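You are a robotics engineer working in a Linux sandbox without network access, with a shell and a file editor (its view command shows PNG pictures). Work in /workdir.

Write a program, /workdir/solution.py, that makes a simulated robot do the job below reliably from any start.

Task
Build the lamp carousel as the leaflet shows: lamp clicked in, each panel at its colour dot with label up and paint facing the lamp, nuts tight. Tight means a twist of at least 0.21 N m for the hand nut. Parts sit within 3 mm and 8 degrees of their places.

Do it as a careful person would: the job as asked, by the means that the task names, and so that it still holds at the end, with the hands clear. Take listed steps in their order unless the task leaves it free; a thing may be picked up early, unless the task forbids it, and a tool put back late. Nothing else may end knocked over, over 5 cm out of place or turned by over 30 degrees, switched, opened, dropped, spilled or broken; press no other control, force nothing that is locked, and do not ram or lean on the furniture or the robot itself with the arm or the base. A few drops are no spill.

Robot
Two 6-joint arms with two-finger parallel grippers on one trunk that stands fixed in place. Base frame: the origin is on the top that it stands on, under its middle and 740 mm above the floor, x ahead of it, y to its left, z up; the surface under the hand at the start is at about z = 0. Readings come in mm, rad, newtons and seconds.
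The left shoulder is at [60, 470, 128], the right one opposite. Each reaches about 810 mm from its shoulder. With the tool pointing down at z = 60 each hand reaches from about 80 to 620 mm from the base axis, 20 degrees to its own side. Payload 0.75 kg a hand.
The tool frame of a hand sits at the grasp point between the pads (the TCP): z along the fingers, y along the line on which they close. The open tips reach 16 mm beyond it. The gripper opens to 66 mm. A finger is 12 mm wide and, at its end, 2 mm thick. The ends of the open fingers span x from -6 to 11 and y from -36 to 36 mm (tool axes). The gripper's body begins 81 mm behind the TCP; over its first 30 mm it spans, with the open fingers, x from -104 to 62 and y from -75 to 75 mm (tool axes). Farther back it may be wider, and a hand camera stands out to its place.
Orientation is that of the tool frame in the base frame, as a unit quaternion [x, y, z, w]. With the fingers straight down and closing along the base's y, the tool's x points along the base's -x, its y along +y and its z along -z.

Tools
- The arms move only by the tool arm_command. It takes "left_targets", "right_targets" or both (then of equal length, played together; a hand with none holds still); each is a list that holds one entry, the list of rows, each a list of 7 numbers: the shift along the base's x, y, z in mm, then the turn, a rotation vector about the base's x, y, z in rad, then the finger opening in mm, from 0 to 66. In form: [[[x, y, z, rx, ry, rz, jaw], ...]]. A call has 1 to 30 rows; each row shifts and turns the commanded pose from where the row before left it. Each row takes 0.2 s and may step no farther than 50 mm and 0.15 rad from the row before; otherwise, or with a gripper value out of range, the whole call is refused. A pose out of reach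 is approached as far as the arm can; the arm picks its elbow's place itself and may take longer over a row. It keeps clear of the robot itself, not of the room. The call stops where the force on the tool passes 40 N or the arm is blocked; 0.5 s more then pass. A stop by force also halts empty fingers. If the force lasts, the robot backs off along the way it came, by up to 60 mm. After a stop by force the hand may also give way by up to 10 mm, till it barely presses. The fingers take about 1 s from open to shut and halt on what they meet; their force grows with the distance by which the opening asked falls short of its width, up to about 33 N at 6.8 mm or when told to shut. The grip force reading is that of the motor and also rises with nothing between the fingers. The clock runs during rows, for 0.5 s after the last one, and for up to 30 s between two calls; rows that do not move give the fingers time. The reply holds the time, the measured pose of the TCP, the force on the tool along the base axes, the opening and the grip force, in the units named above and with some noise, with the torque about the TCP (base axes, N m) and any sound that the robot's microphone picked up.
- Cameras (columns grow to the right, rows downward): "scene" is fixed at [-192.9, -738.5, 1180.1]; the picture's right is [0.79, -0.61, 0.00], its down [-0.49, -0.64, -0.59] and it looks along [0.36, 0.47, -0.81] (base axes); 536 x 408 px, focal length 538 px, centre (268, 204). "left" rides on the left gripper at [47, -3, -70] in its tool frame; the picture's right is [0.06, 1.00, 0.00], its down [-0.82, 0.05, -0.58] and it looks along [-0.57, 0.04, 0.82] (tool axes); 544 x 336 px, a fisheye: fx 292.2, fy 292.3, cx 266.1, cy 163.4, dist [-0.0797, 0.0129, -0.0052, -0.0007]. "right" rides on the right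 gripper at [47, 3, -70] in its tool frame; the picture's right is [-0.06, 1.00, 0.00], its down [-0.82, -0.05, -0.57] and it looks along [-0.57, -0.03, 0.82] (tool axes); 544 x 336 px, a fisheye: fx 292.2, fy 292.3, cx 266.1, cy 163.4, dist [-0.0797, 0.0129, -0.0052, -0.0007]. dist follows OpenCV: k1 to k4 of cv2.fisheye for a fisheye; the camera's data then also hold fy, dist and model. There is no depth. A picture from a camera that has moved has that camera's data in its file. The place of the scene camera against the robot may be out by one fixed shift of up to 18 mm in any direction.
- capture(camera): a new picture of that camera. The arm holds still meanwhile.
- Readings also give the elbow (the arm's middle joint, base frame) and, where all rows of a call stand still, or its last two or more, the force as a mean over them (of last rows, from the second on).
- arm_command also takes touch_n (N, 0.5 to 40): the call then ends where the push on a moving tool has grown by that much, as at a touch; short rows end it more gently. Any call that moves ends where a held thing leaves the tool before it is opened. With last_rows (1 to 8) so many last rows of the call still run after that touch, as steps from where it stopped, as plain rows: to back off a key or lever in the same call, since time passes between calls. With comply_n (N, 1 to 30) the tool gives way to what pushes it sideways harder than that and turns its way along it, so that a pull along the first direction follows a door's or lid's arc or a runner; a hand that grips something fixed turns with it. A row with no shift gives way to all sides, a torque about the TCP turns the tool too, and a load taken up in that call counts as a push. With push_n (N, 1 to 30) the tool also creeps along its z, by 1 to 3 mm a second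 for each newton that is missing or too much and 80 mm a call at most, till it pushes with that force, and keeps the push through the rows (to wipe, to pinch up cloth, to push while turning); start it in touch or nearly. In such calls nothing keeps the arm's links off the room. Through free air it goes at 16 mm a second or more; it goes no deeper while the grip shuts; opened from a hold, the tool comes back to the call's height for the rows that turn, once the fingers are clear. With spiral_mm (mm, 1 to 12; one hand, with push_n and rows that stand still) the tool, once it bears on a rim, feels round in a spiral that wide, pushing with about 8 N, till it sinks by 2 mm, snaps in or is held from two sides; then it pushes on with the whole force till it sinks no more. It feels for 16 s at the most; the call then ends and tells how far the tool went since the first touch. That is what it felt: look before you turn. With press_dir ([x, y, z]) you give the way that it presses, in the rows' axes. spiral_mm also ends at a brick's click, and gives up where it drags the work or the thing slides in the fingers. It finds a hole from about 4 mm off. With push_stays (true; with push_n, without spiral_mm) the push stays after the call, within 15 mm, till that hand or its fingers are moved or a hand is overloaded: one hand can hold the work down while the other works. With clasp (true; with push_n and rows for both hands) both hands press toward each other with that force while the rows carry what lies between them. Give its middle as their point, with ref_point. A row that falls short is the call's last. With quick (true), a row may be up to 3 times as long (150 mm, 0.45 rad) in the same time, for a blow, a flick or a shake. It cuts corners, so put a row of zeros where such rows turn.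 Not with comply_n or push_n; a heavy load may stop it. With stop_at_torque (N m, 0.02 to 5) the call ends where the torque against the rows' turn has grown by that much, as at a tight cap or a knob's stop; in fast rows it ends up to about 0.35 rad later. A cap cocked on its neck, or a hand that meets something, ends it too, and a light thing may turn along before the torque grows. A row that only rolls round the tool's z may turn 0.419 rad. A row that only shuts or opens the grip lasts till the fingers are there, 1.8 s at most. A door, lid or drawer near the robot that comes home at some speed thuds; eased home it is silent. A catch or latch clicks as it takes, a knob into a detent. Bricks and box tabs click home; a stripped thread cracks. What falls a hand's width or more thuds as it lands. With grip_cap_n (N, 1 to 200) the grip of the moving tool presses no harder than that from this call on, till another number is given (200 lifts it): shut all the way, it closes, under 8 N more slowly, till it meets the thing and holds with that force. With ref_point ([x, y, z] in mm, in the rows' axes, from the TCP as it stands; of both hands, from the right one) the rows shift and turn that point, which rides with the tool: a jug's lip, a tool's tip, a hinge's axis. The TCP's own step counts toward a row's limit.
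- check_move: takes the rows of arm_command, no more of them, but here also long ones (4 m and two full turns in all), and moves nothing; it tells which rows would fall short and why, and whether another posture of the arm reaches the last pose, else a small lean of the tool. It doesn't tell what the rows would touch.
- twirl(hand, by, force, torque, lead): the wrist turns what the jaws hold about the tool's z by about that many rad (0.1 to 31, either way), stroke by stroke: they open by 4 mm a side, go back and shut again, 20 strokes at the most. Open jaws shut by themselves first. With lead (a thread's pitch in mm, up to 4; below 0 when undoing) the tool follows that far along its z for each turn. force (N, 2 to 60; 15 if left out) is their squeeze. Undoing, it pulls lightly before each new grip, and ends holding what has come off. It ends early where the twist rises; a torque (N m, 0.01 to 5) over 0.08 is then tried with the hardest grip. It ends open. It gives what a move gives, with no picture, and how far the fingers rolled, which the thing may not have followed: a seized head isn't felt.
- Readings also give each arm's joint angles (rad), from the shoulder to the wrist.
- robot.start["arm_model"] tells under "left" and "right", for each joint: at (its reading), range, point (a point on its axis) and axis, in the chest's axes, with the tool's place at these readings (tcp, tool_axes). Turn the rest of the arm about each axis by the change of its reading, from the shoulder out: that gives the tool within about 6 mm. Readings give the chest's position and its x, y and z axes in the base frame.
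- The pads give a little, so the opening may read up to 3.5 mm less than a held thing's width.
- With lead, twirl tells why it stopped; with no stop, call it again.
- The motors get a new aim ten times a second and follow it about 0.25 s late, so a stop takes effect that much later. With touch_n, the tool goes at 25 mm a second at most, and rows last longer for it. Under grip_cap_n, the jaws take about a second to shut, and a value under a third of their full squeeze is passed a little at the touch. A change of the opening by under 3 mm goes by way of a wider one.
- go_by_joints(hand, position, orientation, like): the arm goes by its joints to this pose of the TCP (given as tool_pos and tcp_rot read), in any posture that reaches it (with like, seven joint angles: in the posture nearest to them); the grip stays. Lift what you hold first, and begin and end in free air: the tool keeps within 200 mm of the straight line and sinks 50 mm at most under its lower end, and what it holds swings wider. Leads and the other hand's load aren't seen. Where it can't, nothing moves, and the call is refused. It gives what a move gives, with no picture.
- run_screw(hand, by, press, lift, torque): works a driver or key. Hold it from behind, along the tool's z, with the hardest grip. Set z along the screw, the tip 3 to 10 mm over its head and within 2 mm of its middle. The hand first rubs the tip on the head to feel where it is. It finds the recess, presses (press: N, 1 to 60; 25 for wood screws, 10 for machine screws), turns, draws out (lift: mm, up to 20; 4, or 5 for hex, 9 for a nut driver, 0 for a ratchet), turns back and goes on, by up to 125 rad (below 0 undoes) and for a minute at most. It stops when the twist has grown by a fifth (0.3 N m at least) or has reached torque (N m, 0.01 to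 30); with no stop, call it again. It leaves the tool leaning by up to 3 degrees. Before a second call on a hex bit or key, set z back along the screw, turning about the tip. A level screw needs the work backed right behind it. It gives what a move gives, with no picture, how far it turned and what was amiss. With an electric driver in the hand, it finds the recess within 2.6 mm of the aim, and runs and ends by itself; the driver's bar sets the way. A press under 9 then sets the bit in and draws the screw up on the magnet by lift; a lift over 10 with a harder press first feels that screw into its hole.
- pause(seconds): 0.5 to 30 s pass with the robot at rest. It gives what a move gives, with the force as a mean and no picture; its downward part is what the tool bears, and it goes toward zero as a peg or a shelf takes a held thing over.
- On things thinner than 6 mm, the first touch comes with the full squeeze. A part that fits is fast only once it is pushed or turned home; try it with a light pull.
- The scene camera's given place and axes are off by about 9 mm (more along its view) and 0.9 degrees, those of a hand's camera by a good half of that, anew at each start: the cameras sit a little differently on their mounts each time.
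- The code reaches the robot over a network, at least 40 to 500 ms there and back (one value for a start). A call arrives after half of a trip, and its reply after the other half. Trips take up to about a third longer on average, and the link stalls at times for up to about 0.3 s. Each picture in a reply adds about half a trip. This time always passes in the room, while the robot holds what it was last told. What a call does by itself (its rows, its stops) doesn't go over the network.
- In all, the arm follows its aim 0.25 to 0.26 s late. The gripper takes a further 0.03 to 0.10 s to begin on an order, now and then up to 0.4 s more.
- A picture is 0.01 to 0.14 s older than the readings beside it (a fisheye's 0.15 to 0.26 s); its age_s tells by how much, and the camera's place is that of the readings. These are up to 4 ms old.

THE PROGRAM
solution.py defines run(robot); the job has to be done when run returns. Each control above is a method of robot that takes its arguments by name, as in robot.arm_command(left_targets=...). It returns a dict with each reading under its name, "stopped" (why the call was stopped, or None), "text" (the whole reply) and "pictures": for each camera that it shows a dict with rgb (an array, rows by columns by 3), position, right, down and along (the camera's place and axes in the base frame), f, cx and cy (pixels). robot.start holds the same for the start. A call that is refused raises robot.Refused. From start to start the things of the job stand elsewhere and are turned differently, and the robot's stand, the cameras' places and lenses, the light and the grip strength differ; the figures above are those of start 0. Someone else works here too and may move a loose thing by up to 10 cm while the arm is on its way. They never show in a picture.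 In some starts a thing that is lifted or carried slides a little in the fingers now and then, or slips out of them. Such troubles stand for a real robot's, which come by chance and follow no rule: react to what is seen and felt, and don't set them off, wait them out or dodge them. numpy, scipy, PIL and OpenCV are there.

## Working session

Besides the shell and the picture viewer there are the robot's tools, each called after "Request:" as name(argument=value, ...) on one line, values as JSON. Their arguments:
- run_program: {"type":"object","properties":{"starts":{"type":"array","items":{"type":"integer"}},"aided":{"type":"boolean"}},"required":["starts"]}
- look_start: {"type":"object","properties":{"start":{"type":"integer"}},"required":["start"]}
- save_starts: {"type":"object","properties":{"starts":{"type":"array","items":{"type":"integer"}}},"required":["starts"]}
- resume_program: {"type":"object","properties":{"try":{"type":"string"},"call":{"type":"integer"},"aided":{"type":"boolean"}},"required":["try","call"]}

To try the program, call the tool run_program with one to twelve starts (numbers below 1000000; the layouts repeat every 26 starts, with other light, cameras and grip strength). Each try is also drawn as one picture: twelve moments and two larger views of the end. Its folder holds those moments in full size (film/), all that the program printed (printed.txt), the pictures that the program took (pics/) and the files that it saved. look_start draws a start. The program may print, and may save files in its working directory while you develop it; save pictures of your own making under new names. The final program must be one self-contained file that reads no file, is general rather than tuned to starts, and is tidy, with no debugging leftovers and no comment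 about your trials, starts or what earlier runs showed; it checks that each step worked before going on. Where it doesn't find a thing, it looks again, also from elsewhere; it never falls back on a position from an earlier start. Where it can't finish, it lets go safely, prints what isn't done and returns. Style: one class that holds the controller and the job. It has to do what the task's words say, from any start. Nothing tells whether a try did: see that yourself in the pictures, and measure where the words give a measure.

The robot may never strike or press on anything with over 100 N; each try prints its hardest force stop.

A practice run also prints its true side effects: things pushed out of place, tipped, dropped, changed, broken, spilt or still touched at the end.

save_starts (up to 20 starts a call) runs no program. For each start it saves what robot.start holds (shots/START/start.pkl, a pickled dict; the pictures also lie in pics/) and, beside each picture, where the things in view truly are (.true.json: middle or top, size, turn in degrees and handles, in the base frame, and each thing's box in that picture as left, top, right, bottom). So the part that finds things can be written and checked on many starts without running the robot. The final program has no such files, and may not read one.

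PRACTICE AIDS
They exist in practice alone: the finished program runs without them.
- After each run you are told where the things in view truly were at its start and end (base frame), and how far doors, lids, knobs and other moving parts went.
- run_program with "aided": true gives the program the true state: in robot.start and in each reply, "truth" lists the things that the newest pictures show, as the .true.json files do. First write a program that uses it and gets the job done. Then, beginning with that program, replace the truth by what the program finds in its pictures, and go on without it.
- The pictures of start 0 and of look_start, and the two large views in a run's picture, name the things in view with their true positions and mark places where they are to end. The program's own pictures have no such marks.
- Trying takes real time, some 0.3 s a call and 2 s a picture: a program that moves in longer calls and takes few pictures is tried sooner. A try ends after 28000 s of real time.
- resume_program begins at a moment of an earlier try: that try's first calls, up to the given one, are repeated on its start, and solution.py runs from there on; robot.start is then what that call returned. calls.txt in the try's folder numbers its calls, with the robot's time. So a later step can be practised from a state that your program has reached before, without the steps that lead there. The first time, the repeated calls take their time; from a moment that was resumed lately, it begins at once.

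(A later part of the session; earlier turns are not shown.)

```bash
cd /workdir && cat src/g_fallen.py
```

```text
    # ------------------------------------------------------------ finding a part that has fallen

    def traces(self, shot, thing):
        """For each pixel: whether it shows the part's tint or paint, the grain there, and how far the view is free."""
        camera, tints, own = self.camera_of(shot), tints_of(shot.rgb), TINT_OF[thing.kind]
        rows, columns = np.indices(shot.free.shape)[:, 1::3, 1::3]
        points = apply(camera, pixel_rays(shot.lens, np.c_[columns.ravel(), rows.ravel()]))

        def depth(tints_that_count):
            skip = [each for each in self.things if TINT_OF[each.kind] not in tints_that_count]
            holders = copies(self.base.local @ list(SLOTS.values()), HOLDER) * ("black" in tints_that_count)
            found = sight(camera[:3, 3], points, ROBOT_SOLIDS + holders + self.solids((thing, shot.arm, *skip), cameras=True), 2)
            return cv2.resize(np.minimum(found, 1e4).reshape(rows.shape), shot.free.shape[::-1], interpolation=cv2.INTER_NEAREST)

        explained = np.dstack([depth((own, "motley")), depth(("red", "amber", "blue", "motley"))]) < 1e4
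        likeness_of_both = np.dstack([likeness(tints, own), paint_likeness(tints, thing.name)])
        grain = sum(gradient(plane, 1.0) ** 2 for plane in cv2.split(shot.rgb))
        grain = cv2.GaussianBlur(np.dstack([grain.real, grain.imag]) / (abs(grain) + 1)[..., None], (0, 0), 1.5)
        signs = np.dstack([np.minimum(2 * likeness_of_both - 1, np.where(explained, 0.05, 1)), grain])
        return np.dstack([signs * shot.free[..., None], depth(TINT_OF.values())]).astype(np.float32)

    def likely_poses(self, shots, thing, place):
        """The few poses near a place in which a part best explains what the pictures show and nothing else accounts for."""
        views, flat = [(shot.lens, self.camera_of(shot), self.traces(shot, thing)) for shot in shots], thing.kind == "panel"
        others, middle = ROBOT_SOLIDS + self.solids((thing, self.left, self.right), cameras=True), shift(0, 0, MIDDLE[thing.kind])
        skin, normals, halo = surface_points(placed(inverse(middle), SOLIDS[thing.kind]), self.rng)
        probes, cuts = np.vstack([skin, halo, PANEL_BORDER if flat else skin[::2]]), np.cumsum([len(skin), len(halo)])
        painted, mirror = flat & (normals[:, 0] < -0.5) & (skin[:, 2] < 40), flat & (normals[:, 0] > 0.5)

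        def signs(points):
            for lens, camera, maps in views:
                local = apply(inverse(camera), points).astype(np.float32)
                pixels = project(lens, local)
                found = sample(maps, pixels)
                yield camera[:3, 3], pixels, found[..., :4] * (length(local) < found[..., 4] + 6)[..., None]

        def score(frames):
            points, outward, total = apply(frames, probes), normals @ np.swapaxes(frames[:, :3, :3], 1, 2), 0
            for eye, pixels, found in signs(points):
                way, (on, around, border) = unit(eye - frames[:, :3, 3]), np.split(found, cuts, 1)
                front = np.maximum(outward @ way[:, :, None], 0)[..., 0]
                # The back of a panel is a mirror, and only pale where it shows the ceiling.
                trust = np.where(mirror, np.clip(0.15 + 2 * front * outward[..., 2] - way[:, 2:], 0.05, 0.5), 1)
                spill = np.maximum(around[..., :1 + flat].max(2), 0).mean(1, keepdims=True)
                total += 4 * (front * (np.where(painted, 1.5 * on[..., 1], on[..., 0]) * trust - 0.6 * spill)).mean(1)
                if flat:
                    along = unit(np.roll(pixels[:, cuts[1]:], -1, 1) - pixels[:, cuts[1]:]) @ (1, -1j)
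                    total -= 2 * (border[..., 2:] @ (1, 1j) * along ** 2).real.mean(1)
            afloat, far = abs(clearance(points[:, cuts[1]:], 0, others, 12) - 2), length(frames[:, :2, 3] - place[:2])
            return total / len(views) - 0.04 * np.maximum(afloat - 3, 0) - 0.003 * np.clip(far - 90, 0, 100)

        spots = place * (1, 1, 0) + self.rng.uniform(-1, 1, (300, 300, 3)) ** (1, 1, 2) * (240, 240, 140)
        promise = np.maximum(1 + sum(found[..., 0] + flat * (found[..., 1] + (found[..., 1] != 0)) for _, _, found in signs(spots)), 0.05)
        promise = (promise ** 2 * np.exp(-(length((spots - place)[..., :2]) / 150) ** 2)).ravel()
        turns = Rotation.random(4000, self.rng).as_matrix()
        turns[::2] = (spin(2, self.rng.uniform(-np.pi, np.pi, 2000)) @ spin(1, self.rng.integers(4, size=2000) * np.pi / 2))[:, :3, :3]
        frames = pose(turns, self.rng.choice(spots.reshape(-1, 3), 4000, p=promise / promise.sum())) @ pose(place=-0.8 * self.rng.choice(skin, 4000))
        frames[:, 2, 3] -= np.minimum(apply(frames, skin)[..., 2].min(1), 0)
        return [frame @ inverse(middle) for frame in climb(score, frames, skin, self.rng)]

    def views_of(self, thing, point, count, near, far):
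        """Pictures of a point from different sides."""
        shots, ways, solids = [], [], self.solids([thing] + [arm for arm in self.arms.values() if arm.held is None], cameras=True)

        def liking(eye):
            way = unit(eye - point)
            return min([0.7, *(length(way - other) for other in ways)]) + 0.8 * way[2] - hidden(eye, point[None], solids)[0]

        for _ in range(count):
            shots.append(self.look_at(point, near, far, liking))
            ways.append(unit(self.camera_of(shots[-1])[:3, 3] - point))
            for each in self.things:
                if each.kind in ("base", "panel rack", "lamp rack"):
                    self.see(shots[-1], each)
        return shots

    def best_fit(self, shots, thing, start):
        """Lays a part's edges on some pictures without changing what is believed. Returns the share that fits, and the pose."""
        believed = self.things + [self.left.camera, self.right.camera]
        before = self.cov.copy(), thing.parent, [each.local for each in believed], [arm.errors.copy() for arm in self.arms.values()]
        self.assume(thing, None, start, np.zeros(6))
        self.loosen(thing, tumbled(thing.kind, 4, 0.05))
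        self.confirm(shots, thing)
        matches = [found for shot in self.review(shots) if (found := self.match(shot, thing))]
        frame, share = thing.local, sum(found.fits.sum() for found in matches) / (20 + sum(len(found.fits) + 5 for found in matches))
        self.cov, thing.parent = before[:2]
        for each, local in zip(believed, before[2]):
            each.local = local
        for arm, errors in zip(self.arms.values(), before[3]):
            arm.errors = errors
        self.note("fit", round(share, 2), apply(frame, MIDDLE[thing.kind] * Z).round(), round(tilt(frame) / DEG), "gap", self.gaps_under(thing, frame).round(1))
        return share, frame

    def ranked_fits(self, shots, thing, starts):
        """The poses that a part's edges lead to from these, the best first. It can't be where a like part is."""
        middle, fits = MIDDLE[thing.kind] * Z, [self.best_fit(shots, thing, start) for start in starts]
        others = [apply(self.frame(each), middle) for each in self.things if each.kind == thing.kind and each is not thing]
        return [frame for share, frame in sorted(fits, key=lambda fit: -fit[0])
                if share > 0.45 and all(length(apply(frame, middle) - other) > 12 for other in others)]

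    def hunt(self, shots, thing, place):
        """Looks round a place for a part that may lie in any way. Tells whether it was found."""
        shots[:0] = self.views_of(thing, place * (1, 1, 0) + 30 * Z, 4, 280, 380)
        parent, local, middle = thing.parent, thing.local, MIDDLE[thing.kind] * Z
        for frame in self.ranked_fits(shots, thing, [self.frame(thing), *self.likely_poses(shots, thing, place)]):
            self.assume(thing, None, frame, np.zeros(6))
            self.loosen(thing, tumbled(thing.kind, 3, 0.04))
            if not self.confirm(shots, thing):
                continue
            close = self.views_of(thing, apply(thing.local, middle), 3, *np.add((150, 230), 70 * (thing.kind == "ring")))
            if thing.kind in SQUAT:
                starts = [thing.local, *pose(place=apply(thing.local, middle)) @ ATTITUDES @ pose(place=-middle)]
                self.assume(thing, None, [*self.ranked_fits(close, thing, starts), thing.local][0], np.zeros(6))
            self.loosen(thing, tumbled(thing.kind, 2, 0.03))
            if not self.confirm(close, thing):
                continue
            ends = np.outer((0, 2), middle)
            if parent and (length(apply(thing.local, ends) - apply(self.frame(parent) @ local, ends)) < (3, 7)).all():
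                self.attach(thing, parent)
            else:
                self.accept_fallen(close, thing)
            return True
        self.assume(thing, parent, local, (1, 1, 1, 0.01, 0.01, 0.01))
        return False

    def accept_fallen(self, shots, thing):
        """Settles which way round a fallen part lies, that it doesn't reach into the table, and how far it has to be lifted."""
        self.tell_ends(shots, thing)
        self.loosen(thing, tumbled(thing.kind, 1, 0.01))
        self.confirm(shots, thing)
        if thing.kind == "ring":
            self.find_holes(shots, thing)
        skin, up = surface_points(SOLIDS[thing.kind], self.rng, 600)[0], thing.local[2, :3]
        lowest = skin[(skin @ up).argmin()]
        height, slopes = apply(thing.local, lowest)[2], np.r_[up, np.cross(lowest, up)]
        if height < 3:
            self.constrain(thing, None, slopes * (0.5 - height) / (slopes @ slopes), slopes, 0.7)
        gaps = self.gaps_under(thing, shift(0, 0, np.arange(30, 150, 10)) @ thing.local)
        thing.seat = seat_on(None, thing.local, 30 + 10 * np.argmax(gaps > 4), slack=8)
        self.note("FALLEN", thing.name, apply(thing.local, MIDDLE[thing.kind] * Z).round(1), "z axis", thing.local[:3, 2], "x axis", thing.local[:3, 0], "low", round(height, 1), "gate", thing.seat.gates)
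        self.real(thing)

    def gaps_under(self, thing, frames):
        """How far a part at these poses would be from the table and the other things."""
        points = surface_points(SOLIDS[thing.kind], self.rng, 300)[0]
        return clearance(apply(frames, points), 0.6, self.solids((thing, self.left, self.right)))

    def turn_over(self, thing, flip):
        slopes, thing.local = adjoint(inverse(flip)), thing.local @ flip
        self.cov[thing.index] = slopes @ self.cov[thing.index]
        self.cov[:, thing.index] = self.cov[:, thing.index] @ slopes.T

    def tell_face(self, shots, panel):
        """Turns a panel so that its paint is where the pictures show it. Tells whether they do."""
        flips, scores = flips_about(MIDDLE["panel"]), []
        for frame in self.frame(panel) @ np.vstack([flips, flips @ spin(2, np.pi)]):
            facing_it = [shot for shot in shots if unit(apply(inverse(frame), self.camera_of(shot)[:3, 3]) - 60 * Z)[0] < -0.25]
            tints = self.tints_at(facing_it, apply(frame, lattice([-1.5], (-16, -8, 8, 16), (9, 35, 85, 111))), -0.5)
            rows = paint_likeness(tints.T, panel.name).reshape(4, 4).mean(0)
            scores.append(min(rows[0], rows[1:3].max()) - rows[3])
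        self.note("face", panel.name, np.array(scores))
        self.turn_over(panel, flips[np.argmax(scores) % 2] @ spin(2, np.argmax(scores) // 2 * np.pi))
        return max(scores) > 0.4

    def tell_ends(self, shots, thing, margin=0.0):
        """Turns a part end for end if its outline, or how it rests, fits better so by the margin. Tells whether that could be seen."""
        if thing.kind == "panel" and not self.tell_face(shots, thing):
            return False
        flips = flips_about(PAINT_TOP / 2 if thing.kind == "panel" else MIDDLE[thing.kind])
        frames, scores = self.frame(thing) @ flips, np.array([margin, 0])
        for k in range(2):
            matches = [found for shot in self.review(shots) if (found := self.match(shot, thing, tumbled(thing.kind, 1, 0.01)))]
            scores[k] += sum((found.fits - 0.5).sum() for found in matches) / 100
            if thing.kind == "panel":
                tints = self.tints_at(shots, apply(frames[k], lattice([-1.5], range(-20, 21, 5), (104, 110, 116))), -0.5)
                scores[k] += np.mean((likeness(tints.T, "pale") - 0.5 * likeness(tints.T, "mat")) * (tints[:, 0] != 0))
            self.turn_over(thing, flips[1])
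        self.note("ends by edges", scores, "gaps", self.gaps_under(thing, frames))
        if thing.kind in SQUAT:
            scores -= 0.04 * abs(self.gaps_under(thing, frames))
        self.turn_over(thing, flips[np.argmax(frames[:, 2, 2] if thing.kind in EITHER_WAY_UP else scores)])
        return True

    # ------------------------------------------------------------ setting a fallen part right

    def rescue(self, thing, seat):
        """The best grip of any kind on a part as it lies. It should leave the top free for a hand that reaches the seat."""
        moves, solids = [], self.solids((thing, self.left, self.right))
        for arm, hold in product(self.arms.values(), any_holds(thing.kind)):
            tools = self.frame(thing) @ hold.grips
            lever = apply(hold.grips, PINCH)[:, 2] - MIDDLE[thing.kind]
            merit = self.merit(arm, tools @ shift(0, 0, -thing.seat.slack), thing.seat.gates[0], min(hold.opening, hold.width + 12), solids)
            merit *= tools[:, 2, 2] ** 2 * np.exp(-(lever / 60) ** 2) * np.where(lever > 10, 0.4, 1)
            merit *= 1 if self.seat_merit(self.other(arm), thing, seat).max() > 0 else 0.4
            moves.append(Record(merit=merit.max(), arm=arm, hold=hold, grip=hold.grips[merit.argmax()], seat=None))
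        return max(moves, key=lambda move: move.merit)

    def check_paint(self, arm):
        """Holds up a panel that had fallen, and has the other hand look where its paint and its label are."""
        thing = arm.held
        for back in (X, X, -X, -X):
            self.hold_up(arm, 300, back, (0.3, arm.side, -0.3))
            self.check_load(arm, self.snap(arm))
            middle, face = apply(self.frame(thing), 60 * Z), self.frame(thing)[:3, :3] @ -back
            shot = self.look_at(middle, 220, 330, lambda eye: unit(eye - middle) @ face + self.rng.uniform(0, 0.1))
            self.see(shot, thing, 0.5, tumbled("panel", 4, 0.05))
            if self.tell_ends([shot], thing, 0.5):
                self.move.grip, self.move.seat = inverse(thing.local), None
                return
        raise RuntimeError(f"the paint of the {thing.name} doesn't show")

    def hand_over(self, giver, seats):
        """Has the other hand take a part by a grip that serves one of the seats, or else by one that frees its top."""
        thing, taker, usual = giver.held, self.other(giver), HOLDS[giver.held.kind]
        if thing.kind in EITHER_WAY_UP and thing.kind != "ring" and apply(inverse(thing.local), PINCH)[2] > MIDDLE[thing.kind]:
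            self.turn_over(thing, flips_about(MIDDLE[thing.kind])[1])
        worth = np.max([self.seat_merit(taker, thing, seat).max(0) * (0.4 if k else 1) for k, seat in enumerate(seats)], 0)
        offers = [(usual, turn @ grip, value) for turn in usual.turns for grip, value in zip(usual.grips, worth) if value > 0]
        offers += [(hold, grip, 1e-3 if hold.width == usual.width else 3e-4) for hold in any_holds(thing.kind)
                   for grip in hold.grips if apply(grip, PINCH)[2] < MIDDLE[thing.kind] + 5]
        holds, options, worth = (np.array(column) for column in zip(*offers))
        gaps = hand_gaps(thing.local @ options, usual.opening, hand_solids(giver.opening) + finger_solids(giver.opening))
        worth *= np.clip((gaps - 3) / 12, 0, 1) * self.rng.uniform(0.7, 1, len(worth))
        best = np.argsort(-worth)[:min(60, np.count_nonzero(worth))]
        if not len(best):
            raise RuntimeError(f"the other hand has no room to take the {thing.name}")
        holds, options, worth = holds[best], options[best], worth[best]

        def liking(tools):
            """The taking hand's camera sees best with the table behind the part."""
            return worth * (1.1 - (tools @ taker.camera.local)[..., 2, 2]) ** 2

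        x, y, z, yaw, lean, roll = self.rng.uniform((220, -70, 260, 0.3, 0, -3), (400, 70, 380, 2.6, 1.6, 3), (600, 6)).T
        stands = shift(x, y, z) @ pointing(-giver.side * yaw, lean) @ spin(2, roll)
        solids = self.solids((thing, self.left, self.right))
        ease = self.merit(giver, stands, 0, giver.opening, solids)
        stands, ease = stands[np.argsort(-ease)[:150]], -np.sort(-ease)[:150]
        tools = (stands @ thing.local)[:, None] @ options
        promise = ease * (self.merit(taker, tools, 0, usual.opening, []) * liking(tools)).max(1)
        self.park(taker)
        for stand in stands[np.argsort(-promise)[:4]]:
            if self.travel(giver, stand, optional=True):
                self.check_load(giver, self.snap(giver))
                tools = self.frame(thing) @ options
                merit = self.merit(taker, tools, 0, usual.opening, self.solids((thing, taker))) * liking(tools)
                self.note("HANDOVER", np.sort(promise)[-1].round(3), merit.max().round(3), "usual" if holds[merit.argmax()] is usual else "free", "giver", stand[:3, 2], "taker", tools[merit.argmax(), :3, 2])
                if merit.max() > 0:
                    move = Record(arm=taker, hold=holds[merit.argmax()], grip=options[merit.argmax()], seat=None)
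                    self.approach(thing, move)
                    self.shut_on(taker, thing, move.hold.force)
                    self.set_jaw(giver, giver.hold.opening)
                    giver.held, self.move = None, move
                    self.grasped(taker, thing)
                    self.slide(giver, -HOVER * self.frame(giver)[:3, 2], PINCH)
                    self.check_load(taker, self.snap(taker))
                    self.park(giver)
                    return
        raise RuntimeError(f"the hands can't pass the {thing.name}")

    def lay_down(self, arm):
        """Lowers whatever a hand holds, in any grip, until it is on a free spot of the table, and lets go."""
        thing, yaws = arm.held, np.arange(8) * np.pi / 4
        depth = max(16, apply(thing.local, surface_points(SOLIDS[thing.kind], self.rng, 300)[0])[:, 2].max())
        tools = np.vstack([spot.local @ shift(0, 0, depth + 30) @ pointing(yaws, 0) for spot in self.free_spots(thing)])
        merit = self.merit(arm, tools, 0, 66, self.solids((thing, arm))) * self.gaps_under(thing, shift(0, 0, -10) @ tools @ thing.local).clip(0)
        self.travel(arm, tools[merit.argmax()])
        self.slide(arm, -30 * Z, PINCH, 6, False)
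        self.set_jaw(arm, arm.hold.opening)
        self.lose(arm)
        self.slide(arm, 35 * Z, PINCH)

    def lose(self, arm):
        """A part has left a hand. Until it is found, the best guess is that it is back where it came from."""
        thing, arm.held = arm.held, None
        self.fell_at = apply(self.frame(thing), MIDDLE[thing.kind] * Z)
        self.assume(thing, thing.seat.parent, thing.seat.local, (1, 1, 1, 0.01, 0.01, 0.01))
```

```bash
cd /workdir && python3 tools/wrap.py
```

```text
---- left
    """How far the command has to lead each joint against the arm's weight, and by how much more against its friction."""
        nudges = rng.normal(size=(keep * 6, 6)) * rng.uniform(0, 1, (keep * 6, 6)) ** 2 * step * np.repeat([1, 1.2 / length(pivots).max()], 3)
# A cue is a mix of red, green and blue that is higher on a thing than beside it. An edge names two, and either may show.
# A part's frame lies at the middle of its underside. The base's x points to the yellow dot, a panel's x out of its back.
# A nut runs down its rod by this many rad. The wrist's axis meets the pads at SPINDLE, and the hand sweeps SWEEP round it.
        """Takes in that these measures of a thing's twist against another should come out as those of the twist given."""
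        """Each joint trails its aim by its sag and its friction; what that doesn't explain is kept for the next short move."""
                                                  orientation=Rotation.from_matrix(arm.command[:3, :3]).as_quat().tolist()))
        """Leads a point of the tool frame through these offsets, without turning, making up for the joints' friction."""
        """Takes a hand to a pose through free air. Unless that is optional, the other arm makes way. Tells whether there was a way."""
        out = np.sqrt(np.clip(margin / 30, 0, 1)) * (abs(room) / 12) ** 0.7 * (1 - 0.03 * joints[0, :, 5] ** 2) * (1 - 0.1 * joints[0, :, 3] ** 2)
        """The seat that a part in the hand can go to with the grip as it truly is, the first one for choice, or None."""
            own *= clarity(thing.kind, apply(inverse(frame), camera[:3, 3])) * min(1, length((camera - self.frame(arm.camera))[:3, 3]) / 90) ** 3
        """Holds a part over the middle of the table, with one of its axes turned some way, for the other hand to look at."""
        """Moves and looks until a hand is near the pose that goal() gives, best of all at one point of its tool frame."""
        """How high a held part is carried over things. It may slide down, and droop if it is held far from its middle."""
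        """Looks whether a long part has slid down in the fingers, which only its ends show, and not when it is seen edge-on."""
        """Finds a held part in a picture. It may have slid or swung, which for a small one only the nearer camera can tell."""
        """Lets a part down past a gate, in steps so short that it only leans where it catches. Tells whether it got down."""
        slot, solids = self.frame(self.base) @ panel.seat.local, self.solids((panel, self.left, self.right), cameras=True)
        """Nudges a panel that leans with loosely closed fingers, each time a little farther against its lean, until it stands."""
        """Turns a hand about its own axis while it goes down and its joints' aims change by lead. Returns the wrist's twist."""
        """Tries with a light pull whether a part that the hand presses down has become fast. If so, the hand eases off."""
        """Tries a thing in these turns all over a patch of table, outside the solids. Returns the best score and pose."""
        """Takes in what the pictures show of a thing. Returns how many bear it out: 0 if too many don't, None if none could."""
                    panel.name, panel.local, panel.seat.local = list(HUES)[name] + " panel", panel.local @ side, panel.seat.local @ side
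        """The few poses near a place in which a part best explains what the pictures show and nothing else accounts for."""
        """Lays a part's edges on some pictures without changing what is believed. Returns the share that fits, and the pose."""
        before = self.cov.copy(), thing.parent, [each.local for each in believed], [arm.errors.copy() for arm in self.arms.values()]
        """Settles which way round a fallen part lies, that it doesn't reach into the table, and how far it has to be lifted."""
        """Turns a part end for end if its outline, or how it rests, fits better so by the margin. Tells whether that could be seen."""
        """The best grip of any kind on a part as it lies. It should leave the top free for a hand that reaches the seat."""
        merit = self.merit(arm, tools, 0, 66, self.solids((thing, arm))) * self.gaps_under(thing, shift(0, 0, -10) @ tools @ thing.local).clip(0)
        """Presses the lamp home. A click between two moves isn't heard, so without one the lamp is tried with a light pull."""
        """Has the other hand find a held part anew from several sides, unless it is small. Tells whether its pose is known."""
            if self.confirm(shots[-3:], thing) or thing.kind in MARKS and thing.parent is None and self.find(shots, thing.kind, thing):
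        """Puts back or lays down what a hand still holds, and takes both hands away from the work. Each has two tries."""
```

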